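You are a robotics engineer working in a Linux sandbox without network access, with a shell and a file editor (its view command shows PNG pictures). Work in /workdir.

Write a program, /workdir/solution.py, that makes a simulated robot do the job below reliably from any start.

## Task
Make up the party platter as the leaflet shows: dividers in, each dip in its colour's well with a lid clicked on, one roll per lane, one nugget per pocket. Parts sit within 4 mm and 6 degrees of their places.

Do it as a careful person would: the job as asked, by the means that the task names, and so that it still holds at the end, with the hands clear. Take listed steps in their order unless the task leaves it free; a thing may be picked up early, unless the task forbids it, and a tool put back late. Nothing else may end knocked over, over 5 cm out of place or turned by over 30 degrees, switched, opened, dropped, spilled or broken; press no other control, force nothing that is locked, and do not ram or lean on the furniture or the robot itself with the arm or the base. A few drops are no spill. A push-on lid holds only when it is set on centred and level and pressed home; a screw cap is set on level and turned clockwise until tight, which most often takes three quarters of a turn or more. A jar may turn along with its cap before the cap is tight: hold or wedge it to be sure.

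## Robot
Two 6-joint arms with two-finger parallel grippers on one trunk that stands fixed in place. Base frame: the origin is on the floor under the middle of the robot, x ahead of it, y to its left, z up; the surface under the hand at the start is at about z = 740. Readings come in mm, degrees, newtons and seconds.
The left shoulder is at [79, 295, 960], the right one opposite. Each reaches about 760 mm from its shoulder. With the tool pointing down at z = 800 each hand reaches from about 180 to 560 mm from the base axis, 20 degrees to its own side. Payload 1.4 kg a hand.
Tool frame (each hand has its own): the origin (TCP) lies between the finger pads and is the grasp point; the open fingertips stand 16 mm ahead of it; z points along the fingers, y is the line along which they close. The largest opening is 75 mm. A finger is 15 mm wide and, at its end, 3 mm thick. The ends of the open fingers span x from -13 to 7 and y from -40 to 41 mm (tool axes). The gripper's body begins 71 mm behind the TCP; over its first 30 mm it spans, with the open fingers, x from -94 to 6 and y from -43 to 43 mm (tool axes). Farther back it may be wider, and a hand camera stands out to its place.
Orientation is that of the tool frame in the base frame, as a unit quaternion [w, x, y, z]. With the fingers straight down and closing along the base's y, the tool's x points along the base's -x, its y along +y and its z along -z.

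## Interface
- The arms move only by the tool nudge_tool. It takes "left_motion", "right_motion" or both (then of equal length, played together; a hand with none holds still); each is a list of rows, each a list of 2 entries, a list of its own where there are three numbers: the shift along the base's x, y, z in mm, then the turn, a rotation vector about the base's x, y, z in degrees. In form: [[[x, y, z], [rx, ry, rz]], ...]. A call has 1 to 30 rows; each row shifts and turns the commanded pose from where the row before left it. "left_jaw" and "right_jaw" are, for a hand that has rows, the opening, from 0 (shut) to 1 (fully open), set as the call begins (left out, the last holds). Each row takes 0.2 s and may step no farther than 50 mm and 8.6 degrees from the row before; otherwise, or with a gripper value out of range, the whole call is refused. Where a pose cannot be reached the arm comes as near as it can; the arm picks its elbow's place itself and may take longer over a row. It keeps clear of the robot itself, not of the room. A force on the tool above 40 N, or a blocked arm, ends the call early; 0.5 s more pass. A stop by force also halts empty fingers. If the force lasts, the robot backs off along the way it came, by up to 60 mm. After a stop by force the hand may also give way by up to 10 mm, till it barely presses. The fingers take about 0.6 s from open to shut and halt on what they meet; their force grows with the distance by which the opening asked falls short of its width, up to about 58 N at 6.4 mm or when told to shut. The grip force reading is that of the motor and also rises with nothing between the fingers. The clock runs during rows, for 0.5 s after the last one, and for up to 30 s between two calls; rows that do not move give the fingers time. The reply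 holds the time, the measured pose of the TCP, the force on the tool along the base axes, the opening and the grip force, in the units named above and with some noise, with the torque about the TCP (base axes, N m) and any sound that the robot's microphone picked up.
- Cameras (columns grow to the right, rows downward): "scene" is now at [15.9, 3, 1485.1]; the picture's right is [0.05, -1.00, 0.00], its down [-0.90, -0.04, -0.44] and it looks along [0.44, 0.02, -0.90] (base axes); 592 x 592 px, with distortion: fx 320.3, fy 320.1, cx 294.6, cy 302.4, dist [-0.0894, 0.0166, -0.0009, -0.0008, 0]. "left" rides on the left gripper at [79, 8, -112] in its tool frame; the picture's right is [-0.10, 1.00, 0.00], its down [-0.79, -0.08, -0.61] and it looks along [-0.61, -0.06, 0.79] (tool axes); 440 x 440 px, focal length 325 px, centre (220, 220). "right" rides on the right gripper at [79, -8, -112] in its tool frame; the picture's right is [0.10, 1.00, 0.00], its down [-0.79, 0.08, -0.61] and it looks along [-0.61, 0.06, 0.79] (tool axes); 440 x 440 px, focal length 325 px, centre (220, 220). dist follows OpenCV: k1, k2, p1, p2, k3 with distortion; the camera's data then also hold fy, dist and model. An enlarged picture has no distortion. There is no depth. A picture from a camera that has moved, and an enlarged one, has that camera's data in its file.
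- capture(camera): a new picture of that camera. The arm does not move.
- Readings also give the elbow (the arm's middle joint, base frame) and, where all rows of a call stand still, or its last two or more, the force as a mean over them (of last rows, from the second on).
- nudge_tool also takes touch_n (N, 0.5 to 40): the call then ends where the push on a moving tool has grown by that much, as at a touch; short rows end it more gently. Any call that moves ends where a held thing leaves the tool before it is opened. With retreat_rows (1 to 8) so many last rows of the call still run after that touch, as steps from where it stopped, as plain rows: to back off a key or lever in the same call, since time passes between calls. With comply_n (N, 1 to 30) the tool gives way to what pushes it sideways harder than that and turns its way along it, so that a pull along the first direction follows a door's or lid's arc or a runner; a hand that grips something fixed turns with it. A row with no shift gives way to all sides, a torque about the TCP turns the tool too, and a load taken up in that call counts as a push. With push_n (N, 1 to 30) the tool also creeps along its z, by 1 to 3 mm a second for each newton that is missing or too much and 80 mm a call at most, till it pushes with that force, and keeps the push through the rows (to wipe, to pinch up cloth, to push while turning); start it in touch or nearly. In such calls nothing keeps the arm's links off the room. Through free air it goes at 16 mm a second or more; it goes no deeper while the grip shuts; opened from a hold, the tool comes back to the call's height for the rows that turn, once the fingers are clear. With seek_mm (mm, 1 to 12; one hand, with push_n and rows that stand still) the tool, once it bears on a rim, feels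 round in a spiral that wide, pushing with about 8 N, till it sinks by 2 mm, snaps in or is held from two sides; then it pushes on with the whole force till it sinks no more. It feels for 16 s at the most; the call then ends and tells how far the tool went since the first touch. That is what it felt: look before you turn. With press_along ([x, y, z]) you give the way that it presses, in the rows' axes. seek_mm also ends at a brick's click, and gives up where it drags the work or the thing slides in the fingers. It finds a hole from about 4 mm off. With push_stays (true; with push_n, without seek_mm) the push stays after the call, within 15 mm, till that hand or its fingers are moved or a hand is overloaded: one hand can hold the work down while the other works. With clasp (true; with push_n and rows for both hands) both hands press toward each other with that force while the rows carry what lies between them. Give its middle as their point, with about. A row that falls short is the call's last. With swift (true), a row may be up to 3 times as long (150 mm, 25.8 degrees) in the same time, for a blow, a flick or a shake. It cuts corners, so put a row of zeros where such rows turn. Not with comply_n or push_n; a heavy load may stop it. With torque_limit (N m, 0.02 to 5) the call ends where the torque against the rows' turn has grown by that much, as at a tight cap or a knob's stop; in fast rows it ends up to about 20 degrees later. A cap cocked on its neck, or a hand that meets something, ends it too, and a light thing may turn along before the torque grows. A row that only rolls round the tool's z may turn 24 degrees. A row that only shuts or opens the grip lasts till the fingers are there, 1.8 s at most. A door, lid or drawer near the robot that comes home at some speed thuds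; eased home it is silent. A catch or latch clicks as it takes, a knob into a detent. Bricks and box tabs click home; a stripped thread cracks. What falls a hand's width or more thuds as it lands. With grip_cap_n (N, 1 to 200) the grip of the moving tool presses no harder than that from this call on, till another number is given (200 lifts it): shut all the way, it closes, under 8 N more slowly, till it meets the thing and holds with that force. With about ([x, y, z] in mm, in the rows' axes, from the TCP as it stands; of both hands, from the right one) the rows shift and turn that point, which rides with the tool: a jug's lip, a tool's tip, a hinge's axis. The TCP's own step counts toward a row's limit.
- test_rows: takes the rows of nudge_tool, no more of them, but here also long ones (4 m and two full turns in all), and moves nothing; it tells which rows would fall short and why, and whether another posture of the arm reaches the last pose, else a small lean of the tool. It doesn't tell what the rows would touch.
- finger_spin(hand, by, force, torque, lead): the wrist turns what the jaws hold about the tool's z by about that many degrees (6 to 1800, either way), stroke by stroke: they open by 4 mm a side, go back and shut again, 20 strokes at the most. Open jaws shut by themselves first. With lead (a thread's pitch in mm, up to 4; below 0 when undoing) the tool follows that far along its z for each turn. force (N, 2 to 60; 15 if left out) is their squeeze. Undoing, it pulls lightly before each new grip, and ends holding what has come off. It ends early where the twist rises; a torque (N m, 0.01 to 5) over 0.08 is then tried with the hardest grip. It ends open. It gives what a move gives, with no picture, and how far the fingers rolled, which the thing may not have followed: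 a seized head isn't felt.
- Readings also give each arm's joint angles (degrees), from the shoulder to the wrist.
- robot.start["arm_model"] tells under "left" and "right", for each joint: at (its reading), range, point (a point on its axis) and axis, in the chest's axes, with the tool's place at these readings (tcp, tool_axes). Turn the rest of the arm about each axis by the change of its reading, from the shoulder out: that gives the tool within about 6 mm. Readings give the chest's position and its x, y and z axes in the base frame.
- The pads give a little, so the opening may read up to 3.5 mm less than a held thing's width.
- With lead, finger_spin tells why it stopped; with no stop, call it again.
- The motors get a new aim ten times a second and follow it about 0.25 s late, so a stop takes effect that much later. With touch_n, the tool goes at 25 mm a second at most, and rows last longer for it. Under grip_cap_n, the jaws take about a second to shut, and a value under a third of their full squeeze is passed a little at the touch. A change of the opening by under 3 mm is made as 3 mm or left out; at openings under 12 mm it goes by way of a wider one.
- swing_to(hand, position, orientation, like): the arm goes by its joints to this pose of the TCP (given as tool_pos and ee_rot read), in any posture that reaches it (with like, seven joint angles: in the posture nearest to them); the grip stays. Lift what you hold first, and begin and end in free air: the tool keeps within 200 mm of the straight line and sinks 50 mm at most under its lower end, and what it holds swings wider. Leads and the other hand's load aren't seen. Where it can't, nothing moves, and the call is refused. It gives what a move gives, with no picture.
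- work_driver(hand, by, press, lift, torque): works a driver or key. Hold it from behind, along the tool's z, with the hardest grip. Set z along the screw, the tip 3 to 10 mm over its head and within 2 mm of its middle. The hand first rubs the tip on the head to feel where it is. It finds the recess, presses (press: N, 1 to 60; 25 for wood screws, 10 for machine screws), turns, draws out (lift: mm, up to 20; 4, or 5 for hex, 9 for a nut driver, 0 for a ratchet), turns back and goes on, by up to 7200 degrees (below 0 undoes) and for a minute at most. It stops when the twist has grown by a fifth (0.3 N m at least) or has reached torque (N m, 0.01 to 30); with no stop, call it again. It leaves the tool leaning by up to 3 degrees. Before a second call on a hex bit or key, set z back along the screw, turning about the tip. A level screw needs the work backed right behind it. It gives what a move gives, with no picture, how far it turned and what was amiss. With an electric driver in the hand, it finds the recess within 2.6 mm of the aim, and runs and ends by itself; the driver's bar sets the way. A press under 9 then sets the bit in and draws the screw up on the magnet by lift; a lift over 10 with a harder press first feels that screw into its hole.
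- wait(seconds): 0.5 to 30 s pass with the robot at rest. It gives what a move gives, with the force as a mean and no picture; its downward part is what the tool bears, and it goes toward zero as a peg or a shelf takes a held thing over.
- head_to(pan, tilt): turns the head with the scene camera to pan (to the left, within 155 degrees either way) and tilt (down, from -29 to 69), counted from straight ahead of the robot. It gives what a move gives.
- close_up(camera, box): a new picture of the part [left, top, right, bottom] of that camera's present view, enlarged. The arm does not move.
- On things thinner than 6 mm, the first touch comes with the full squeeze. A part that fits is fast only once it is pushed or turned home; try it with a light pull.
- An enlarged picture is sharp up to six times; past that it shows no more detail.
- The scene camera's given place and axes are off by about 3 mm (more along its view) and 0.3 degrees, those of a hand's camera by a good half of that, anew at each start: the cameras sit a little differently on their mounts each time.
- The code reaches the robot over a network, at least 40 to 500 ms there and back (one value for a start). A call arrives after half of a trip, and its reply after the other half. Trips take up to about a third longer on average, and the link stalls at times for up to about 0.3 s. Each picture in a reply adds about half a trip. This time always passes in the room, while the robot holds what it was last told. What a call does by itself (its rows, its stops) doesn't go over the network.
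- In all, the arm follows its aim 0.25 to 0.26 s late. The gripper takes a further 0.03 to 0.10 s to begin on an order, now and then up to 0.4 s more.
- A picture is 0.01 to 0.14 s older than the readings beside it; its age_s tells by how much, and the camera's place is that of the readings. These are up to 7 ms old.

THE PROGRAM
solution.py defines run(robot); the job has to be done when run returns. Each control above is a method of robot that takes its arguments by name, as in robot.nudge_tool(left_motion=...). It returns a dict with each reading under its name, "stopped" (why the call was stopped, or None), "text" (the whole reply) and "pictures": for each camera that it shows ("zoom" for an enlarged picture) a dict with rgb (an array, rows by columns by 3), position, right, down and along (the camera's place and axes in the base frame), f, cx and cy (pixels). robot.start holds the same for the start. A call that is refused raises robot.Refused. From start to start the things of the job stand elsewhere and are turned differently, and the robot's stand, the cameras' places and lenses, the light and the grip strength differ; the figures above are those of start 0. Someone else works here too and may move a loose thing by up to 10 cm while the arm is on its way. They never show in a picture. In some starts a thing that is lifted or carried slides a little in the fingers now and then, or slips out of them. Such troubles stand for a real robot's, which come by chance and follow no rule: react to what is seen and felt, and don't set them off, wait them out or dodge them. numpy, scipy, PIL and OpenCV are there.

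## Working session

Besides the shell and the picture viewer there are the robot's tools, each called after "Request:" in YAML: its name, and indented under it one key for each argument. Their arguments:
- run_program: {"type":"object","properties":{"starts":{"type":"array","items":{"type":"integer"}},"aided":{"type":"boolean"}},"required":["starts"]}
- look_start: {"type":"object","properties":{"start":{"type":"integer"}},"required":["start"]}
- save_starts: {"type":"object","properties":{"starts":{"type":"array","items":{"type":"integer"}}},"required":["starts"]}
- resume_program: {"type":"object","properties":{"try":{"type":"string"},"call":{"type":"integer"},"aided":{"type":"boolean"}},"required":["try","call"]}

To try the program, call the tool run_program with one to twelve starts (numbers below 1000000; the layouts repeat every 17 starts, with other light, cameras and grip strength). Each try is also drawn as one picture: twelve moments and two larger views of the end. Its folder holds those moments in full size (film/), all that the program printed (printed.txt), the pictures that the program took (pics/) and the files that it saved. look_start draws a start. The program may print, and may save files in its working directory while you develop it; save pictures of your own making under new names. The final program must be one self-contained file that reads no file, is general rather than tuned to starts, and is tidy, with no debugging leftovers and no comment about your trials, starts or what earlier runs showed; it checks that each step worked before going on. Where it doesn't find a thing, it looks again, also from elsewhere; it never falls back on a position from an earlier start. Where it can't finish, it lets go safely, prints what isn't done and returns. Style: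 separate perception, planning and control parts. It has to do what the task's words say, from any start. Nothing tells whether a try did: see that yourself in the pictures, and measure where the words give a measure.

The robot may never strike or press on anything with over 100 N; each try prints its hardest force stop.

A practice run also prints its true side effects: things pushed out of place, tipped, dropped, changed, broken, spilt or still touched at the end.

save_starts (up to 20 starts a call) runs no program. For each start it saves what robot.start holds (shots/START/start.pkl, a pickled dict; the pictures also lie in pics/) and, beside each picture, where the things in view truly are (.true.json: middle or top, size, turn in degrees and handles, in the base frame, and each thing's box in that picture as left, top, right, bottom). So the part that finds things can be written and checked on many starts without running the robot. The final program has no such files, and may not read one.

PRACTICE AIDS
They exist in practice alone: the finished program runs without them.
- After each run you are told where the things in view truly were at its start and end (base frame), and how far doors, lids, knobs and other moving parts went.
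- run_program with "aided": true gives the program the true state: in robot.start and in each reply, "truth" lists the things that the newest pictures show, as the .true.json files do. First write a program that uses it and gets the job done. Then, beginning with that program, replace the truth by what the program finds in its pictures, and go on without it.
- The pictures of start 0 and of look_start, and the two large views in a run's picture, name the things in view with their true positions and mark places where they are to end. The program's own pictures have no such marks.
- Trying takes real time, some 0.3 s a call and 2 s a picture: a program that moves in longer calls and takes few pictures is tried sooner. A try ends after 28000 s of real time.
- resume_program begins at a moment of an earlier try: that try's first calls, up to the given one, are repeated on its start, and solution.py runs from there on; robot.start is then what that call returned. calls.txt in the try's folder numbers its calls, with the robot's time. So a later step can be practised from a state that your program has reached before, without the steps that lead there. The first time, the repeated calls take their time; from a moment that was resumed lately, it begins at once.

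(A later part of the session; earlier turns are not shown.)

```bash
cd /workdir && cat src/55_sight* src/57_furn* src/60_table* src/65_cam*
```

```text
# ======================================================================================
# Perception: the parts, the boards and the leaflet
# ======================================================================================

def hue(view):
    return wrap(cv2.cvtColor(smooth(view.rgb, 0.8), cv2.COLOR_RGB2HSV)[..., 0] - 20) + 20


def golden(view):
    return ramp(view.layer(hue), 14, 20) * ramp(view.layer(hue), 43, 38)


def crust(view):
    return ramp(view.layer(colourfulness), 0.36, 0.48) * golden(view)


def sauce(view):
    return ramp(view.layer(colourfulness), 0.32, 0.46) * (1 - golden(view)) * (view.layer(hue) < 75)


def browning(view):
    rgb = smooth(view.rgb, 0.8)
    return (rgb[..., 0] - rgb[..., 2]) / (rgb.max(2) + 12)


def greenness(view):
    rgb = smooth(view.rgb, 0.7)
    return rgb[..., 1] - np.maximum(rgb[..., 0], rgb[..., 2])


def bright_green(view):
    """Brightest on a divider's top edge; its faces are darker, or mirror what is near."""
    return np.maximum(view.layer(greenness), 0) * smooth(view.rgb[..., 1], 0.7) / 150


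def whiteness(view):
    return np.log(smooth(view.rgb.min(2), 0.6) + 20)


def hue_at(view, points):
    """The hue of the colourful ones among some points."""
    uv = view.project(points)[None]
    weight = sample(view.layer(colourfulness), uv)[0] ** 4 * view.clear(uv[0]) + 1e-9
    at = np.clip(uv[0], 0, np.array(view.covered.shape[::-1]) - 1).astype(int)
    return float(np.angle(weight @ np.exp(1j * DEG * view.layer(hue)[at[:, 1], at[:, 0]])) / DEG)


def ring_edges(view, pose, radius, z, side, layer, least):
    ring = circle(60)
    points, outward = apply(pose, ring * radius + UP * z), ring @ pose[:3, :3].T
    return Edges(points, across(view, points, np.cross(pose[:3, 2], outward), outward * side), layer, least)


def divider_edges(view, pose):
    (length, width, height), (along, sideways, _) = DIVIDER.half, pose[:3, :3].T
    ridge = apply(pose, np.linspace((4 - length, 0, height), (length - 4, 0, height), 40))
    m = across(view, ridge, along, sideways)
    stripe = width * (m @ sideways) * view.focal[0] / np.maximum(view.local(ridge)[:, 2], 20)
    ends = apply(pose, [(x, y, height) for x in (-length, length) for y in (-0.5, 0.5)])
    outward = np.repeat([-along, along], 2, 0)
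    return [Edges(ridge, m, bright_green, 2, stripe),
            Edges(ends, across(view, ends, sideways, outward), bright_green, 3, weight=2.0, farther=2.0)]


def part_edges(view, kind, pose):
    if kind is DIVIDER:
        return divider_edges(view, pose)
    if kind is LID:
        return [ring_edges(view, pose, radius, LID.half[2], side, whiteness, 0.03)
                for radius, side in ((LID.half[0], 1), (LID_INNER, -1))]
    if kind is CUP:
        return [ring_edges(view, pose, SAUCE_RADIUS, SAUCE_LEVEL, 1, colourfulness, 0.04)]
    return [Edges(*silhouette(view, apply(pose, kind.hull), 2.0), browning, 0.04)]


# How far a part may lie from where it is expected in the hand, along the tool's axes.
IN_HAND = {DIVIDER: spread([3, 1, 1.5], [1, 2, 1]), CUP: spread([3, 1.5, 1.5], [2, 4, 2]), LID: spread([3, 1.5, 1], [2, 3, 2]),
           ROLL: spread([4, 1.5, 1.5], [2, 4, 3]), NUGGET: spread([4, 2, 1.5], [4, 4, 8])}


def squashed(kind, direction, amount):
    """A soft kind as it looks when it has been squeezed along a direction."""
    across_grip = kind.hull @ direction
    return replace(kind, hull=kind.hull - np.outer(across_grip, direction) * amount / np.ptp(across_grip))


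def fit_part(kind, views, expected, doubt, start=None, reach=5.0):
    """views: pairs of a view and the mask of what hides the part in it."""
    noise = 0.8 if kind.food else 0.45

    def edges_at(pose):
        return [(view, edges, covered) for view, covered in views for edges in part_edges(view, kind, pose)]

    return fit_pose(edges_at, expected, doubt, np.geomspace(reach, 2.5 * noise, 4), noise, start, 0.7 if kind.food else 1e-3)


def table_grid(z, step):
    return ground_grid((130, -680), (860, 680), z, step)


def search_dividers(view, covered):
    grid = table_grid(TABLE + BOARD + DIVIDER.half[2], 2)
    top, seen = view.flatten(view.layer(greenness) / (view.rgb[..., 1] + 25), grid, covered)
    count, labels = cv2.connectedComponents(((top > 0.08) & seen).astype(np.uint8))
    found = []
    for points in (grid[labels == k] for k in range(1, count)):
        if len(points) > 120:
            spreads, axes = np.linalg.eigh(np.cov(points[:, :2].T))
            length = np.sqrt(3 * spreads[1]) / DIVIDER.half[0]
            yaw = wrap(np.arctan2(axes[1, 1], axes[0, 1]) / DEG, 180)
            found.append((min(length, 1 / length), frame(points.mean(0), rz(yaw))))
    return found


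def search_parts(view, kind, covered):
    """Rough poses at which parts of a kind may lie, each with a score up to about one."""
    def bands(points):
        radius = np.linalg.norm(points, axis=-1)
        if kind is LID:
            off = abs(radius - (LID.half[0] + LID_INNER) / 2)
            return off < 1.3, (off > 2.5) & (off < 5)
        outside = radius - SAUCE_RADIUS if kind is CUP else outside_box(points, kind.half, 6 if kind is ROLL else 15)
        return outside < -2, (outside > 3) & (outside < 9)

    if kind is DIVIDER:
        return search_dividers(view, covered)
    image, level, step = {LID: (4 * view.layer(whiteness), LID.half[2], 1), CUP: (1.4 * view.layer(sauce), SAUCE_LEVEL, 2)
                          }.get(kind, (view.layer(crust), 0, 2))
    yaws = [0] if kind.round else np.arange(0, 180, 6 if kind is ROLL else 15)
    grid = table_grid(TABLE + BOARD + kind.half[2] + level, step)
    found = search_shape(view, image, grid, bands, kind.half[0] + 10, yaws, kind.count + 6, 1.7 * kind.half[1], covered)
    return [(score, shifted(pose, -UP * level)) for score, pose in found]


def edge_strength(view):
    light = np.log(smooth(view.rgb, 0.8) + 10)
    light = np.dstack([light[..., 1], 2 * (light[..., :2] - light[..., 1:])])
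    slope = np.sqrt(sum((d ** 2).sum(-1) for d in np.gradient(light, axis=(0, 1))))
    return np.where(view.covered, 0.6, ramp(slope, 0.01, 0.05))


def search_outline(view, corners, low, high):
    """Where, between two corners on the table, a quadrangle lies best on a picture's edges."""
    outline = np.vstack([np.linspace(a, b, 16)[1:-1] for a, b in zip(corners, np.roll(corners, 1, 0))])
    best = (0.0, 0.0, *(np.add(low, high) / 2))
    for step, turns in ((5, np.arange(-12, 13, 2)), (1, np.arange(-1.5, 1.6, 0.5))):
        places, yaws = ground_grid(low, high, TABLE, step).reshape(-1, 1, 3), best[1] + turns
        scores = [sample(view.layer(edge_strength), view.project(places + outline @ rz(yaw).T)).mean(1) for yaw in yaws]
        best = max((score.max(), yaw, *places[score.argmax(), 0, :2]) for score, yaw in zip(scores, yaws))
        low, high = np.subtract(best[2:], step), np.add(best[2:], step + 1)
    return frame((*best[2:], TABLE), rz(best[1]))


def search_boards(view, platter):
    """The two boards, one on each side of the platter."""
    corners = block([*BOARD_HALF, 0])[[0, 2, 6, 4]] + UP * BOARD
    return [search_outline(view, corners, platter[:2, 3] + low, platter[:2, 3] + high)
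            for low, high in (((-150, 290), (150, 500)), ((-150, -500), (150, -290)))]


def search_leaflet(view, platter):
    """The leaflet, which leans back behind the platter."""
    return search_outline(view, LEAFLET[[0, 1, 4, 3]], platter[:2, 3] + (110, -200), platter[:2, 3] + (380, 200))


# ======================================================================================
# Perception: what is known of the table
# ======================================================================================

def within(pose, half, points):
    return outside_box(apply(inverse(pose), points), half) < 0


# For each kind: the least score of its outline in a search, and the least share of its edges that must be found.
CONVINCING = {DIVIDER: (0.6, 0.7), CUP: (0.35, 0.45), LID: (0.35, 0.55), ROLL: (0.8, 0.6), NUGGET: (0.8, 0.78)}


def convincing(kind, fit, leniency=0.0):
    return fit.visible >= 16 and fit.share > CONVINCING[kind][1] * (1 - leniency)


class Table:
    """The platter, the boards, the leaflet and every part that has been found."""
    MANY_POINTS = 30

    def __init__(self, calibration):
        self.calibration = calibration
        self.boards, self.leaflet, self.clips, self.parts = [], None, [], []
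        self.places = [Place.at(kind, spot) for kind, spots in LEAFLET_STEPS for spot in spots]

    # ---- where things are

    @property
    def platter(self):
        return self.calibration.platter()

    def goal(self, place):
        return self.platter @ place.pose

    def on_platter(self, pose):
        return bool(within(self.platter, PLATTER_HALF, pose[:3, 3]))

    def parts_of(self, kind):
        return [part for part in self.parts if part.kind is kind]

    def places_of(self, kind):
        return [place for place in self.places if place.kind is kind]

    def ground(self, points):
        """The height of the table, a board or the platter at some points."""
        on_board = np.any([within(board, BOARD_HALF, points) for board in self.boards], 0)
        relief = platter_relief(apply(inverse(self.platter), points))
        return TABLE + np.where(relief > 0, relief, BOARD * on_board)

    def suits(self, part, place):
        if part.kind is CUP:
            return place is min(self.places_of(CUP), key=lambda well: abs(wrap(well.hue - part.hue)))
        return part.kind is place.kind

    def miss(self, part, place):
        """How far a part is from a place: in mm and in degrees."""
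        off = inverse(self.goal(place)) @ part.pose
        turn = 0.0 if part.kind.round else abs(wrap(heading(off), 180))
        pitch = np.arcsin(min(abs(off[2, 0]), 1)) / DEG
        rise = max(off[2, 3] + abs(off[2, 0]) * DIVIDER.half[0] * (part.kind is DIVIDER), 0)
        return float(np.hypot(norm(off[:2, 3]), rise)), float(np.hypot(turn, slant(off) if part.kind.round else pitch))

    def occupant(self, place):
        """The part that lies at a place, however badly."""
        near = [part for part in self.parts_of(place.kind) if self.miss(part, place)[0] < 19]
        return min(near, key=lambda part: self.miss(part, place)[0], default=None)

    def settled(self, part):
        return any(self.occupant(place) is part and self.suits(part, place) for place in self.places_of(part.kind))

    def blocker(self, place):
        """The part that lies at a place or reaches into it."""
        def intrudes(part):
            points = apply(inverse(self.goal(place)) @ part.pose, surface(-0.8 * part.kind.half, 0.8 * part.kind.half, 6))
            return (outside_box(points, place.kind.half, min(place.kind.half[:2])) < 0).any() and not self.settled(part)

        return self.occupant(place) or next(filter(intrudes, self.parts), None)

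    def stacked(self, part, kind):
        """The lid on a cup, or the cup under a lid."""
        return next((other for other in self.parts_of(kind) if {kind, part.kind} == {CUP, LID}
                     and norm((other.centre - part.centre)[:2]) < 19), None)

    def resting(self, kind, pose):
        """The pose in which a part would lie still where it is, and the doubt about that."""
        level = frame(pose[:3, 3], rz(heading(pose)))
        for place in self.places_of(kind):
            way = self.goal(place)[:3, 3] - pose[:3, 3]
            if norm(way[:2]) < 15:
                height, tilt = {DIVIDER: (6, [1, 3]), LID: (2, [4, 4])}.get(kind, (0.7, [2, 2]))
                return shifted(level, UP * way[2]), spread([4, 4, height], [*tilt, 8])
        sole = apply(level, circle(72) * [*kind.sole, 0])
        heights = self.ground(sole)
        plane = linprog([0, 0, 1], A_ub=-np.c_[sole[:, :2] - pose[:2, 3], np.ones(72)], b_ub=-heights,
                        bounds=[(-0.4, 0.4), (-0.4, 0.4), (None, None)]).x
        centre = np.r_[pose[:2, 3], plane[2] + kind.half[2]]
        height, tilt = (0.5, 1.0) if np.ptp(heights) < 1 else (1.5, 5.0)
        tipped = rot(np.arctan([plane[1], -plane[0], 0]) / DEG)
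        return frame(centre, tipped @ level[:3, :3]), spread([5, 5, height], [tilt, tilt, 9])

    # ---- the platter in a picture

    def sight(self, view):
        """Finds the platter in a view near where it is expected, and calibrates on it."""
        mask = view.covered.copy()
        for part in self.parts:
            view.cover(mask, part.corners, 1.5)
        expected, doubt = self.platter, self.calibration.doubt(view)
        wide = np.trace(doubt[:2, :2]) > 3 ** 2
        start = align_rings(view, expected) if wide and view.camera != "scene" else None
        fit = fit_platter(view, expected, doubt, mask, start, wide)
        if fit.share < 0.85 and not wide:
            looser = doubt + spread([4, 4, 0], [0, 0, 1])
            nudged = max((fit_platter(view, expected, looser, mask, shifted(expected, shift))
                          for shift in combinations((-5, 0, 5), (-5, 0, 5), [0]).T), key=lambda fit: fit.matched)
            if nudged.matched > 1.2 * fit.matched and nudged.share > 0.7 and nudged.visible >= self.MANY_POINTS:
                self.calibration.loosen_platter(4, 1)
                fit, doubt = nudged, looser
        if fit.visible < self.MANY_POINTS or fit.share < 0.55:
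            return False
        self.calibration.update(view, expected, doubt, fit)
        self.carry_along(expected)
        return True

    def carry_along(self, old_platter):
        for part in self.parts:
            if within(old_platter, PLATTER_HALF, part.centre):
                part.pose = self.platter @ inverse(old_platter) @ part.pose

    def read_ring_colours(self, view):
        for place in self.places_of(CUP):
            ring = circle(24) * (RING_INNER + RING_OUTER) / 2 + (*place.pose[:2, 3], RING_TOP)
            place.hue = hue_at(view, apply(self.platter, ring))

    # ---- the parts in a picture

    def hiding(self, view, part):
        """The mask of what hides a part or looks like it."""
        mask, kind = view.covered.copy(), part.kind
        for other in self.parts:
            nearer = view.local(other.centre)[2] < view.local(part.centre)[2] and other.corners[:, 2].max() > part.centre[2]
            alike = other.kind is kind or kind.food and (other.kind.food or other.kind is CUP)
            if other is not part and (alike or nearer) and other is not self.stacked(part, other.kind):
                view.cover(mask, other.corners, 1.5)
        for well in WELLS if kind.food else ():
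            view.cover(mask, apply(self.platter, circle(16) * RING_OUTER + (*well, RING_TOP)))
        return mask

    def locate(self, part, views, reach=6.0):
        """Fits a part that lies at rest near its known pose."""
        masks = [(view, self.hiding(view, part)) for view in views]
        fits = []
        for turn in (0, 180) if part.kind is NUGGET else (0,):
            first = fit_part(part.kind, masks, *self.resting(part.kind, part.pose @ frame(R=rz(turn))), reach=reach)
            fits.append(fit_part(part.kind, masks, *self.resting(part.kind, first.pose), first.pose, reach / 2))
        return max(fits, key=lambda fit: fit.share)

    def review(self, views, parts):
        """Looks at known parts again; gives those that are plainly not where they were."""
        gone = []
        for part in parts:
            fits = [self.locate(part, [view]) for view in views
                    if view.clear(view.project(part.corners)).any() and not self.stacked(part, LID)]
            good = [fit for fit in fits if convincing(part.kind, fit, 0.2)]
            if good:
                part.pose = max(good, key=lambda fit: fit.matched).pose
            elif any(fit.visible >= self.MANY_POINTS for fit in fits):
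                gone.append(part)
        return gone

    def forget(self, parts):
        self.parts = [part for part in self.parts if part not in parts]

    def around(self, part, distance):
        return [other for other in self.parts if other is not part and norm(other.centre - part.centre) < distance]

    def missing(self):
        return [kind for kind, _ in LEAFLET_STEPS if len(self.parts_of(kind)) < kind.count]

    def search(self, kind, views, leniency=0.0):
        """Adds the parts of a kind that some views show and that are not yet known."""
        guesses = []
        for view in views:
            mask = view.covered.copy()
            for other in self.parts:
                if other.kind is kind or other.kind.food and kind.food:
                    view.cover(mask, other.corners)
            guesses += [(score, pose, view) for score, pose in search_parts(view, kind, mask)]
        for score, pose, view in sorted(guesses, key=lambda guess: -guess[0]):
            if score < CONVINCING[kind][0] * (1 - leniency) or len(self.parts_of(kind)) == kind.count:
                break
            drop = self.resting(kind, pose)[0][2, 3] - pose[2, 3]
            part = Part(kind, shifted(pose, (pose[:3, 3] - view.eye) * drop / (pose[2, 3] - view.eye[2])))
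            if not self.taken(part):
                fit = self.locate(part, [view], 9)
                part.pose = fit.pose
                if fit.visible >= self.MANY_POINTS and convincing(kind, fit, leniency) and not self.taken(part):
                    part.hue = hue_at(view, apply(fit.pose, lathe((8, SAUCE_LEVEL), (18, SAUCE_LEVEL))))
                    self.parts.append(part)

    def taken(self, part):
        """Whether what was found at a pose is already accounted for."""
        rivals = [other for other in self.parts if not (part.kind is LID and other.kind is CUP)]
        return any(within(other.pose, other.kind.half + 4, part.centre) for other in rivals)


class Cameras:
    """Takes pictures, and marks in each what the robot and the leaflet cover."""

    def __init__(self, robot, arms, table):
        self.robot, self.arms, self.table = robot, arms, table
        self.whole_scene = None

    def view(self, camera, picture):
        view = View(picture, self.table.calibration.camera(camera, stated_pose(picture)), camera)
        for arm in self.arms.values():
            if arm.hand == camera:
                view.cover_hand(view.pose @ inverse(arm.model.mount), arm.gap)
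            else:
                view.cover_arm(arm.hand, arm.joints + arm.model.offsets)
        view.cover(view.covered, box(PLATE_LOW, PLATE_HIGH), 3)
        if self.table.leaflet is not None:
            view.cover(view.covered, apply(self.table.leaflet, LEAFLET), 4)
        return view

    def capture(self, camera):
        return self.view(camera, self.robot.capture(camera=camera)["pictures"][camera])

    def overview(self):
        self.whole_scene = self.capture("scene")
        return self.whole_scene

    def close_up(self, points):
        uv = self.whole_scene.project(points)
        size = np.array(self.whole_scene.covered.shape[::-1]) - 1
        half = min(np.ptp(uv, axis=0).max(), size.min()) / 2
        middle = np.clip((uv.min(0) + uv.max(0)) / 2, half, size - half)
        reply = self.robot.close_up(camera="scene", box=[int(v) for v in (*(middle - half), *(middle + half))])
        return self.view("scene", reply["pictures"]["zoom"])

    def platter(self):
        return self.close_up(apply(self.table.platter, box((-135, -180, 15), (135, 180, 15))))

    def sides(self):
        y = self.table.platter[1, 3]
        return [self.close_up(box((160, y + side * 150, TABLE), (far, y + side * 560, TABLE)))
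                for side, far in ((1, 820), (-1, 700))]
```

```bash
cd /workdir && cat dev/dbg.py dev/trace.py dev/ed.py dev/l.py dev/r.py dev/d2.py; ls; ls tries* runs* 2>/dev/null | tail -30
```

```text
import pickle as _pk
np.set_printoptions(precision=1,suppress=True,linewidth=200,floatmode='fixed',sign=' ')
class Log:
    def __init__(s,robot): s.r=robot; s.log=[('start',{},robot.start)]; s.start=robot.start; s.Refused=robot.Refused
    def __getattr__(s,n):
        def f(**k):
            o=getattr(s.r,n)(**k); s.log.append((n,k,o)); return o
        return f
    def save(s): _pk.dump(s.log,open('log.pkl','wb'))
_out=open('out.txt','w')
def say(*a): print(*a,file=_out,flush=True)

# ---- development tracing
import time as _t, traceback as _tb
def _desc(m):
    R=m.grip[:3,:3]; lean=np.degrees(np.arcsin(R[2,1])); tilt=np.degrees(np.arctan2(-R[2,0],-R[2,2])); yaw=np.degrees(np.arctan2(-R[0,1],R[1,1]))
    return '%s %s(%d,%d)->(%d,%d)%s c%.1f y%d t%d l%d a%d g%d/%d/%d'%(m.hand[0],m.part.kind.name,*m.part.centre[:2],*m.goal[:2,3],'' if m.place else '*',m.cost,round(yaw),round(tilt),round(lean),m.grip[0,3]*(m.part.kind in(ROLL,DIVIDER)),m.width,m.pick_gap,m.release_gap)
def _wrap(cls,name,before=None,after=None):
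    f=getattr(cls,name)
    def g(*a,**k):
        c=before(*a,**k) if before else None
        o=f(*a,**k)
        if after: after(o,c,*a,**k)
        return o
    setattr(cls,name,g)
_S={'lag':[],'fits':[],'n':0}
def _n(): return '#%d'%(len(_S['log'].log)-1)
def _tr(part):
    L=_S['log'].log; tr=next((o['truth'] for _,_,o in L[::-1][:3] if o.get('truth')),None)
    if not tr: return ''
    c=[t for t in tr if part.kind.name in t['name'] and norm(np.array(t['centre'])-part.centre)<25]
    if not c: return ''
    t=min(c,key=lambda t:norm(np.array(t['centre'])-part.centre))
    return 'ERR %s yaw %.0f tilt %s'%(part.centre-t['centre'],0 if part.kind.round else wrap(heading(part.pose)-t['yaw']-90*(part.kind is DIVIDER),180),t['tilt'])
def _ap(o,c,s,m): say('  seen',_n(),difference(m.part.pose,c),_S['fit'],_tr(m.part))
def _ab(s,m): say(_n(),'t%d'%s.arms[m.hand].reply['t'],'MOVE',_desc(m)); return m.part.pose
_wrap(Hands,'approach',_ab,_ap)
_fp=fit_part
def fit_part(kind,views,expected,doubt,start=None,reach=5.0):
    f=_fp(kind,views,expected,doubt,start,reach); _S['lastfit']=(kind.name,f.matched,f.visible); return f
def _loc(o,c,s,part,views,reach=6):
    if reach==9 or _S.get('want'): _S['fit']=(o.matched,o.visible)
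_wrap(Table,'locate',None,_loc)
def _si(o,c,s,v): say('  sight',_n(),v.camera,o,_S['pf'],difference(v.pose,c)[:3]) if not o or _S.get('v') else None
_pf=fit_platter
def fit_platter(*a,**k): f=_pf(*a,**k); _S['pf']=(f.matched,f.visible); return f
_wrap(Table,'sight',lambda s,v:v.pose,_si)
_wrap(Hands,'weigh_up_load',lambda s,p:s.load.held,lambda o,c,s,p:say('  held',_n(),difference(s.load.held,c),_S['lastfit'],'platter',_S.get('pf'),_tr(s.load.move.part)))
def _cd(s,*a): _S['cd']=len(_S['log'].log)
_wrap(Arm,'come_down',_cd,lambda o,c,s,goal,*a:say('  down',_n(),len(_S['log'].log)-_S['cd'],'miss',difference(s.pose,goal),'' if o else 'JAM'))
_wrap(Arm,'set_gap',None,lambda o,c,s,gap,force=200:say('  shut',s.gap,s.reply[s.hand+'_finger_force']) if force<200 else None)
_wrap(Arm,'push_down',lambda s,f,**k:s.pose,lambda o,c,s,f,**k:say('  push',f,s.reply.get('heard'),difference(s.pose,c),s.reply[s.hand+'_contact_force'],s.reply['stopped'] or '',s.reply['text'].split('head pan')[1][20:] if k else ''))
def _cp(o,c,s,m): say('  put',_n(),_S['fit'],difference(m.part.pose,s.table.goal(m.place) if m.place else m.goal)[:3],np.array(s.table.miss(m.part,m.place)) if m.place else '',_tr(m.part)); _S['want']=0
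_wrap(Hands,'check_put',lambda s,m:_S.update(want=1),_cp)
_wrap(Job,'recover',lambda s,e:say(_n(),'SETBACK',e,_S.get('fit')))
_wrap(Job,'survey',None,lambda o,c,s:say(_n(),'survey',[len(s.table.parts_of(k)) for k,_ in LEAFLET_STEPS]))
_wrap(Hands,'look_at',None,lambda o,c,s,arm,t,*a:say(_n(),'look',arm.hand,t,bool(o)) if not o or _S.get('ready') else None)
def _rd(o,c,s): _S['ready']=1; say('ready',[len(s.table.parts_of(k)) for k,_ in LEAFLET_STEPS],'platter',s.calibration.state[30:],'offsets',s.calibration.state[9:12],s.calibration.state[21:24])
_wrap(Job,'get_ready',None,_rd)
_wrap(Table,'review',None,lambda o,c,s,v,p:say('  gone',_n(),[(q.kind.name,q.centre) for q in o]) if o else None)
def _fo(o,c,s,path,speed,gap=None,rest=2): _S['lag'].append((s.hand,c[0],np.array(path),s.joints,c[1],s.lead,speed,len(_S['log'].log)-1))
_wrap(Arm,'follow',lambda s,*a,**k:(s.joints,s.lead),_fo)
def _se(o,c,s,*a,**k):
    x={k:v for k,v in s.reply.items() if k.split('_')[0].split()[0] not in('left','right','chest','head','t','text','truth','pictures') and v}
    if x: say('  reply',_n(),x)
_wrap(Arm,'send',None,_se)
def _cv(o,c,s,camera,picture): _S.setdefault('views',[]).append((len(_S['log'].log)-1,camera,s.table.calibration.state.copy(),s.table.calibration.covariance.copy(),[(p.kind.name,p.pose,p.hue) for p in s.table.parts],{h:a.reply for h,a in s.arms.items()}))
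_wrap(Cameras,'view',None,_cv)
def _rp(s):
    T=s.table; _S['world']=(T.boards,T.leaflet,T.clips,[p.hue for p in T.places])
    say('END',_n(),'t',s.arms['left'].reply['t'],[(pl.kind.name[0],*np.round(T.miss(T.occupant(pl),pl),1).tolist()) if T.occupant(pl) else None for pl in T.places]); say('platter',s.calibration.state[30:])
_wrap(Job,'report',_rp)
_wrap(Job,'__init__',None,lambda o,c,s,r:_S.update(job=s))
_run=run
def run(robot):
    robot=_S['log']=Log(robot); t0=_t.time()
    try: _run(robot)
    except Exception: say(_tb.format_exc()); print('CRASH',_tb.format_exc()[-600:])
    finally:
        T=_S['job'].table; say('real %.0f s'%(_t.time()-t0)); robot.save(); _pk.dump({'lag':_S['lag'],'views':_S.get('views'),'world':(T.boards,T.leaflet,T.clips,[p.hue for p in T.places])},open('dev.pkl','wb'))
def sub(f,a,b,c=1):
    import glob
    f=glob.glob('/workdir/src/%s*'%f)[0] if '/' not in f else f
    s=open(f).read(); assert a in s,(f,a); open(f,'w').write(s.replace(a,b,c))
import sys,pickle,glob,numpy as np
log=pickle.load(open(glob.glob('/workdir/runs/%s*'%sys.argv[1])[0]+'/log.pkl','rb'))
for n in range(int(sys.argv[2]),int(sys.argv[3])+1):
    c,k,o=log[n]; h='left' if 'left_motion' in k else 'right'
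    tr=[(t['centre'],t['yaw'],t['tilt']) for t in o.get('truth',[]) if len(sys.argv)>4 and sys.argv[4] in t['name']][:3]
    if c=='nudge_tool': print(n,h[0],len(k[h+'_motion']),{a:(round(b,2) if isinstance(b,float) else b) for a,b in k.items() if 'motion' not in a},o['t'],o[h+'_tool_pos'],o[h+'_contact_force'],o[h+'_finger_gap'],o[h+'_finger_force'],o.get('heard') or '',(o['stopped'] or '')[:70],tr or '')
    else: print(n,c,k.get('camera'),tr or '')
import sys; sys.path[:0]=['/workdir/dev','/workdir']
from w import *
class FakeRobot:
    def __init__(s,start): s.start=start
class Run:
    def __init__(s,name):
        import glob; d=glob.glob('/workdir/runs/%s*'%name)[0]; s.dir=d
        s.log=pickle.load(open(d+'/log.pkl','rb')); s.dev=pickle.load(open(d+'/dev.pkl','rb')); s.views={v[0]:v for v in s.dev['views']}
    def at(s,n):
        _,cam,st,cov,parts,replies=s.views[n]
        c=Calibration(); c.state=st.copy(); c.covariance=cov.copy(); T=Table(c); T.boards,T.leaflet,T.clips,hues=s.dev['world']
        T.parts=[Part(KINDS[k],p,h) for k,p,h in parts]
        for p,h in zip(T.places,hues): p.hue=h
        arms={h:Arm(FakeRobot(replies[h]),h,c) for h in SIDE}
        pics=s.log[n][2]['pictures']; pic=pics['zoom'] if 'zoom' in pics else pics[cam]
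        return T,Cameras(None,arms,T).view(cam,pic),arms
def crop(v,centre,edges,mask=None,r=42,size=300,reach=1.2,img=None,gain=1):
    u=v.project(centre); s=v.scale(centre)*r; k=size/(2*s)
    img=v.rgb if img is None else img
    M=np.array([[k,0,size/2-k*(u[0]-.5)],[0,k,size/2-k*(u[1]-.5)]]); im=(cv2.warpAffine(img.astype(np.float32),M,(size,size),flags=cv2.INTER_CUBIC)*gain).clip(0,255).astype(np.uint8).copy()
    if im.ndim==2: im=np.dstack([im]*3).copy()
    for e in edges:
        if not len(e.points): continue
        o,vis,f=find_edges(v,e,reach,mask); uv=(v.project(e.points)-u)*k+size/2
        for a,b,c,d in zip(uv,o,vis,f): cv2.circle(im,tuple(int(x) for x in a),1,(0,255,0) if d and abs(b)<.9 else (255,0,0) if c else (0,0,255),-1)
    return im
def nearest(T,xy,kind=None): return min([p for p in T.parts if kind in(None,p.kind)],key=lambda p:norm(p.centre[:2]-xy))
from r import *
def truth_div(R,n,near):
    c=[t for m in (n,n-1,n-2) for t in R.log[m][2].get('truth',[]) if 'divider' in t['name']]
    t=min(c,key=lambda t:norm(np.array(t['centre'])-near)); return frame(t['centre'],rz(t['yaw']+90)),t
ims=[]
for name,ns in (('017_start7',(46,56,69,86,99)),('017_start8',(46,55,89,105,135))):
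    R=Run(name)
    for n in ns:
        T,v,arms=R.at(n); p=min(T.parts_of(DIVIDER),key=lambda p:norm(p.centre-T.platter[:3,3])-p.centre[2]*9+ (0 if n<70 or (name[-1]=='8' and n<90) else p.centre[1]*3))
        P=p.pose@frame(R=rz(0 if p.pose[0,0]>0 else 180))
        for x in (-120,120):
            c=apply(P,[x,0,0]); e=Edges(apply(P,box((x,-2,-19),(x,2,19))),np.tile([1.,0,0],(8,1)),greenness,99)
            img=v.rgb*(1-.4*v.covered[...,None]); ims.append(crop(v,c,[e],None,24,320,img=img,gain=1.3))
mont(ims[0:10:2]+ims[1:10:2]+ims[10::2]+ims[11::2],5,'a')
build.sh
dev
lib.py
mont.py
out.txt
pics
runs
shots
solution.py
src
start0
tmp
006_start4
007_start1
007_start10
007_start11
007_start12
007_start13
007_start14
007_start3
007_start5
007_start6
007_start7
007_start8
007_start9
008_start15
008_start16
008_start17
009_start17
010_start17
011_start12
012_start6
013_start6
014_start7
015_start8
016_start8
017_start7
017_start8
018_start7
019_start7
020_start7
021_start7
```

```bash
cd /workdir; cat dev/w.py dev/p1.py; head -c 7000 runs/017_start7/out.txt
```

```text
import sys; sys.path[:0]=['dev','.']
from lib import *; import pickle,time
from PIL import Image
np.set_printoptions(precision=1,suppress=True,linewidth=200,floatmode='fixed',sign=' ')
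KINDS={k.name:k for k,_ in LEAFLET_STEPS}
def world(k):
    st,boards,leaflet,parts,hues=pickle.load(open('/workdir/tmp/W.pkl','rb'))[k]
    c=Calibration(); c.state=st.copy(); T=Table(c); T.boards,T.leaflet=boards,leaflet
    T.parts=[Part(KINDS[n],p,h) for n,p,h in parts]
    for p,h in zip(T.places,hues): p.hue=h
    return T
def plan_view(T,s=0.45,label=''):
    im=np.full((int(720*s),int(1200*s),3),235,np.uint8)
    def px(P): P=np.asarray(P); return np.c_[(600-P[:,1])*s,(820-P[:,0])*s].astype(np.float32)
    def poly(P,c,f=True):
        h=cv2.convexHull(px(P)).round().astype(np.int32)
        cv2.fillPoly(im,[h],c) if f else cv2.polylines(im,[h],True,c,1)
    for b in T.boards: poly(apply(b,block([*BOARD_HALF,0])),(215,200,190))
    poly(apply(T.leaflet,LEAFLET),(255,255,255)); poly(box(PLATE_LOW,PLATE_HIGH),(90,90,90))
    poly(apply(T.platter,block([*PLATTER_HALF,0])),(40,40,40))
    for pl in T.places: poly(apply(T.goal(pl),pl.kind.hull),(120,120,120),False)
    for p in T.parts: poly(p.corners,{'divider':(0,140,0),'dip':(200,0,80),'lid':(90,160,255),'roll':(200,130,30),'nugget':(150,80,0)}[p.kind.name])
    cv2.putText(im,label,(5,20),0,0.7,(0,0,0),2)
    return im
def mont(ims,cols,name):
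    h=max(i.shape[0] for i in ims); w=max(i.shape[1] for i in ims); M=np.zeros((h*((len(ims)-1)//cols+1),w*cols,3),np.uint8)
    for n,i in enumerate(ims):
        i=np.clip(i,0,255).astype(np.uint8); i=i if i.ndim==3 else np.dstack([i]*3); M[n//cols*h:n//cols*h+i.shape[0],n%cols*w:n%cols*w+i.shape[1]]=i
    Image.fromarray(M).save('/workdir/tmp/'+name+'.png')
if __name__=='__main__':
    mont([plan_view(world(k),0.4,str(k)) for k in range(17)],4,'worlds')
def from_quaternion(q):
    v = np.asarray(q[1:], float)
    return rot(unit(v) * 2 * np.arctan2(norm(v), q[0]) / DEG)
import sys; sys.path[:0]=['dev']
from w import *
def desc(m):
    R=m.grip[:3,:3]; lean=np.degrees(np.arcsin(R[2,1])); tilt=np.degrees(np.arctan2(-R[2,0],-R[2,2])); yaw=np.degrees(np.arctan2(-R[0,1],R[1,1]))
    return '%s %s(%d,%d)->(%d,%d)%s c%.1f y%d t%d l%d a%d g%d/%d/%d'%(m.hand[0],m.part.kind.name,*m.part.centre[:2],*m.goal[:2,3],'' if m.place else '*',m.cost,round(yaw),round(tilt),round(lean),m.grip[0,3]*(m.part.kind in(ROLL,DIVIDER)),m.width,m.pick_gap,m.release_gap)
if __name__=='__main__':
  for k in map(int,sys.argv[1:]):
    T=world(k); T.clips=[p.pose for p in T.parts_of(DIVIDER)]; print('== layout',k)
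    t=time.time(); n=0
    for kind,_ in LEAFLET_STEPS:
        for it in range(14):
            todo=[pl for pl in T.places_of(kind) if not T.occupant(pl)]
            if not todo: break
            m=Planner(T).next_move(todo)
            if not m: print('   NONE',kind.name,[T.goal(pl)[:2,3] for pl in todo],[p.centre[:2] for p in T.parts_of(kind) if not T.settled(p)]); break
            if m.cost>2.5 or not m.place: print('  ',desc(m))
            m.part.pose=m.goal; n+=1
    print('   %d moves %.0fs'%(n,time.time()-t))
#30 survey [2, 3, 3, 6, 6]
ready [2, 3, 3, 6, 6] platter [464.5 -53.1  -1.0] offsets [-0.5  2.2 -3.1] [ 4.1  0.8  0.1]
#30 t77 MOVE r divider(448,-441)->(465,-10) c0.0 y0 t15 l0 a-1 g4/19/14
  seen #32 [-2.2 -1.1  0.0  0.0 -0.5  0.5] (32, 32) ERR [ 1.5  0.1 -0.0] yaw 1 tilt 0
  down #41 9 miss [ 0.4  0.9 -0.9  0.2 -0.0 -0.2] 
  shut 3.1 51.8
  held #46 [ 1.2 -0.1  0.1 -0.3 -0.1  0.2] ('divider', 13, 16) platter (192, 192) ERR [ 1.3 -0.0 -1.9] yaw 0 tilt 0
  down #52 6 miss [ 0.7  0.7 20.9  0.1 -0.4  0.2] JAM
  push 9 None [ 14.2   6.5 -13.4   3.5  -4.7  -0.5] [-3.4, -1.8, 10.2]  
  held #56 [ 1.0  0.1  0.2 -0.2 -0.5 -0.0] ('divider', 14, 16) platter (146, 146) ERR [ 0.9 -0.1 -2.2] yaw -0 tilt 4
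  down #65 9 miss [-0.7  0.7  1.2 -0.1  0.1  0.1] 
  put #69 (38, 38) [ 1.5 -0.2 -2.4] [ 1.5  0.8] ERR [ 2.4 -0.1 -2.4] yaw -0 tilt 0
#69 t181 MOVE r divider(449,-488)->(463,-95) c0.0 y0 t15 l0 a-1 g4/19/14
  seen #72 [-1.5 -1.9 -0.0  0.0  0.0 -0.3] (33, 33) ERR [ 3.1 -1.5 -0.0] yaw 0 tilt 0
  down #81 9 miss [ 1.1 -0.7  0.3 -0.4 -0.2 -0.0] 
  shut 3.1 57.8
  held #86 [ 1.3  0.5  0.2 -0.1 -0.2  0.1] ('divider', 14, 17) platter (296, 296) ERR [ 2.2  0.7 -2.2] yaw 1 tilt 0
  down #95 9 miss [ 0.1 -0.2  0.0  0.0  0.0  0.2] 
  put #99 (42, 42) [ 1.0  0.1 -3.4] [ 1.0  0.4] ERR [ 2.5 -0.7 -3.4] yaw 0 tilt 0
#99 t243 MOVE r dip(343,-289)->(541,-54) c0.7 y-90 t-15 l0 a0 g51/66/60
  gone #102 [('lid', array([ 399.7, -375.1,  752.5]))]
  seen #103 [-3.9 -0.6 -0.6  0.2 -0.1 -0.0] (52, 60) 
  down #111 8 miss [-0.3  0.1  1.0  0.1  0.1  0.0] 
  shut 49.9 12.7
  held #116 [ 1.3 -0.2 -1.0 -0.5  1.2 -0.0] ('dip', 44, 51) platter (151, 165) 
  down #123 7 miss [ 0.3  0.9  1.0  0.1 -0.4  0.3] 
  put #126 (54, 60) [ 0.8  0.4  1.5] [ 1.7  3.1] 
#126 t302 MOVE r dip(612,-376)->(463,-53) c2.2 y0 t35 l0 a0 g51/66/60
  seen #129 [ 2.3 -4.8  2.0 -3.4 -8.3  2.0] (60, 60) 
  down #137 8 miss [ 0.3 -0.6  0.9 -0.2  0.2  0.0] 
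  shut 49.9 11.0
  held #141 [ 0.3  0.8  0.5 -0.1  0.1  0.1] ('dip', 4, 4) platter (144, 148) 
  down #148 7 miss [ 0.3 -1.3 -0.1 -0.3 -0.1 -0.1] 
  put #151 (43, 53) [ 0.1  0.2  0.8] [ 0.8  2.0] 
#151 t363 MOVE r dip(434,-289)->(384,-51) c0.0 y0 t0 l0 a0 g51/66/60
  gone #153 [('lid', array([ 399.7, -375.1,  752.5]))]
  gone #154 [('lid', array([ 399.7, -375.1,  752.5]))]
#154 SETBACK something near the dip has been moved (56, 60)
  gone #158 [('lid', array([ 399.7, -375.1,  752.5]))]
#158 survey [2, 3, 3, 6, 6]
#158 t374 MOVE r dip(436,-288)->(384,-51) c0.0 y90 t0 l0 a0 g51/66/60
  seen #161 [-0.9  0.8  0.1 -0.0  0.1 -0.0] (60, 60) ERR [ 0.1  1.2  0.2] yaw 0 tilt 0
  down #169 8 miss [-0.6  0.3 -0.2  0.1  0.1  0.2] 
  shut 49.9 11.5
  held #173 [ 1.8 -0.3 -0.4  0.7  1.3 -0.2] ('dip', 45, 50) platter (121, 133) ERR [ 0.1  0.2  0.3] yaw 0 tilt 1
  down #180 7 miss [-1.1  0.0 -0.1 -0.1  0.2 -0.0] 
  put #183 (55, 60) [-0.7  0.1  1.1] [ 1.3  0.8] ERR [-0.0 -0.4  1.1] yaw 0 tilt 0
#183 t434 MOVE r lid(458,-359)->(540,-54) c0.9 y45 t20 l0 a0 g57/72/66
  seen #185 [ 0.4 -0.9  0.8  0.2 -0.7 -0.0] (120, 120) 
  down #193 8 miss [ 2.7 -0.3  1.3 -0.2 -0.3 -0.2] 
  shut 56.9 12.1
  held #197 [-0.5 -0.7  0.1  0.1 -1.1 -0.0] ('lid', 56, 84) platter (67, 69) 
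  down #209 12 miss [ 0.4  0.3  0.7  0.2 -0.1  0.1] 
  put #212 (76, 78) [-1.3 -0.3  0.2] [ 1.3  0.1] 
  down #219 6 miss [ 0.5  1.0  1.4 -0.1  0.0 -0.2] 
  push 12 None [ 0.4  0.2 -6.0  0.1 -0.3  0.0] [-0.6, -0.5, 9.2]  
  push 22 snap [ 0.5  0.2 -4.0 -0.1 -0.1 -0.0] [-1.9, -1.2, 20.2]  
#222 t519 MOVE r lid(305,-369)->(462,-53) c0.0 y-45 t0 l0 a0 g57/72/66
  seen #225 [-0.7 -1.5  0.0 -0.0 -0.2  0.0] (120, 120) 
  down #232 7 miss [ 0.2 -0.1 -0.2  0.2 -0.1 -0.0] 
  shut 56.9 12.7
  held #236 [ 1.1 -0.3 -0.3  0.3 -0.1 -0.1] ('lid', 78, 90) platter (112, 125) 
  down #243 7 miss [ 0.5 -0.2 -0.6  0.0 -0.1 -0.1] 
  put #246 (120, 120) [-1.1  0.8  0.6] [ 1.5  0.3] 
  down #254 6 miss [ 0.3  0.2 -0.5 -0.0 -0.1  0.2] 
  push 12 None [ 1.0 -0.1 -5.2 -0.5 -0.7 -0.0] [-0.3, 0.4, 9.5]  
  push 22 snap [ 0.4 -0.3 -3.9 -0.8 -0.7 -0.1] [-5.4, -1.7, 19.5]  
#257 t601 MOVE r lid(532,-374)->(385,-51) c0.0 y60 t0 l0 a0 g56/72/66
  seen #260 [ 0.1 -1.9  0.3  0.5  0.2 -0.0] (117, 120) 
  down #267 7 miss [ 0.0  0.6  1.4  0.0 -0.1  0.1] 
  shut 56.9 7.1
  held #271 [ 0.7 -0.3 -0.7  0.4  0.6 -0.1] ('lid', 68, 100) platter (88, 94) 
  down #278 7 miss [ 0.1 -0.2  0.1 -0.2  0.1 -0.1] 
  put #281 (118, 120) [-1.1 -0.9  1.6] [ 2.2  1.1] 
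  down #296 11 miss [-2.1  1.1 -1.1  0.3  0.1 -0.1] 
  push 12 None [ 3.0 -1.6 -4.2 -0.3 -1.1  0.2] [-4.2, 3.7, 10.6]  
  push 22 snap [-0.1 -0.6 -2.6  0.6 -0.8  0.3] [-4.0, 2.8, 19.7]  
#299 t700 MOVE l roll(349,343)->(564,50) c2.8 y0 t-20 l-6 a3 g28/43/33
  seen #304 [-1.1 -0.1 -0.1 -1.2  0.1 -0.2] (125, 125) ERR [-2.6 -2.3 -0.6] yaw 0 tilt 0
  down #317 13 miss [-0.6 -0.0  1.1  0.3 -0.0 -0.1] 
  shut 25.0 3.3
  held #321 [-0.6 -0.9  0.5  0.2  3.7 -0.5] ('roll', 79, 82) platter (54, 54) ERR [-0.8 -0.3 -0.3] yaw 0 tilt 2
  down #327 6 miss [ 0.6 -0.8 10.2  0.1 -0.5 -0.2] JAM
  held #329 [-0.2  0.1  0.4  0.0  1.1  1.1] ('roll', 79, 83) platter (46, 46) ERR [-0.3 -1.0 -0.1] yaw -1 tilt 5
  down #342 13 miss [ 2.4 -0.5  3.4  0.2 -0.2 -0.3] 
  put #345 (120, 125) [ 1.5 -1.1 -0.3] [ 1.9  1.0] ERR [-1.1 -0.4 -0.8] yaw 1 tilt 0
#345 t809 MOVE l roll(464,343)->(523,50) c1.8 y0 t-10 l0 a1 g28/43/37
  seen #347 [ 1.1  1.3 -0.1 -1.1  0.1 -0.4] (123, 123) ERR [-1.2 -0.6 -0.6] yaw 0 tilt 0
  down #355 8 miss [ 0.8  0.7  2.3  0.3 -0.3 -0.1] 
#356 SETBACK the left arm was stopped: stopped in row 6 (left hand): the held thing left the tool; the commanded pose is now the measured one (123, 123)
#361 survey [2, 3, 3, 6, 6]
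#361 t843 MOVE l roll(406,336)->(524,50) c2.6 y0 t-10 l0 a1 g28/43/33
  gone #363 [('roll', array([ 465.4,  343.2,  759.5]))]
  seen #364 [ 1.6  0.3 -0.2 -1.2 -0.0 -0.5] (123, 124) ERR [-1.0 -1.7 -0.7] yaw 0 tilt 0
  down #372 8 miss [ 0.9  0.2  0.5 -0.1 -0.2  0.2] 
  shut 24.6 3.4
  held #376 [-2.7 -1.1 -0.5  0.2  3.5  0.6] ('roll', 81, 85) platter (49, 49) ERR [ 0.4 -0.8  0.3] yaw -0 tilt 1
  down #389 13 miss [ 0.2 -0.7 -1.0 -0.1 -0.0 -0.0] 
  sight #392 left False (12, 47) [ 0.0  0.0  0.0]
#392 SETBACK the roll is not where it was put (0, 0)
  sight #396 scene False (35, 280) [ 0.0  0.0  0.0]
  sight #398 scene False (96, 272) [ 0.0  0.0  0.0]
#398 SETBACK the platter is not to be seen (0, 0)
  sight #400 scene False (97, 272) [ 0.0  0.0  0.0]
  sight #402 scene False (97, 272) [ 0.0  0.0  0.0]
#402 SETBACK the platter is not to be seen (0, 0)
  sight #403 scene False (98, 271) [ 0.0  0.0  0.0]
  sight #405 scene False (95, 272) [ 0.0  0.0  0.0]
#405 SETBACK the platter is not to be seen (0, 0)
  sight #406 scene False (97, 272) [ 0.0  0.0  0.0]
  sight #408 scene False (97, 272) [ 0.0  0.0  0.0]
#408 SETBACK the platter is not to be seen (0, 0)
  sight #409 scene False (95, 272) [ 0.0  0.0  0.0]
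  sight #411 scene False (95, 272) [ 0.0  0.0  0.0]
#411 SETBACK the platter is not to be seen (0, 0)
  sight #412 scene False (97, 2
```

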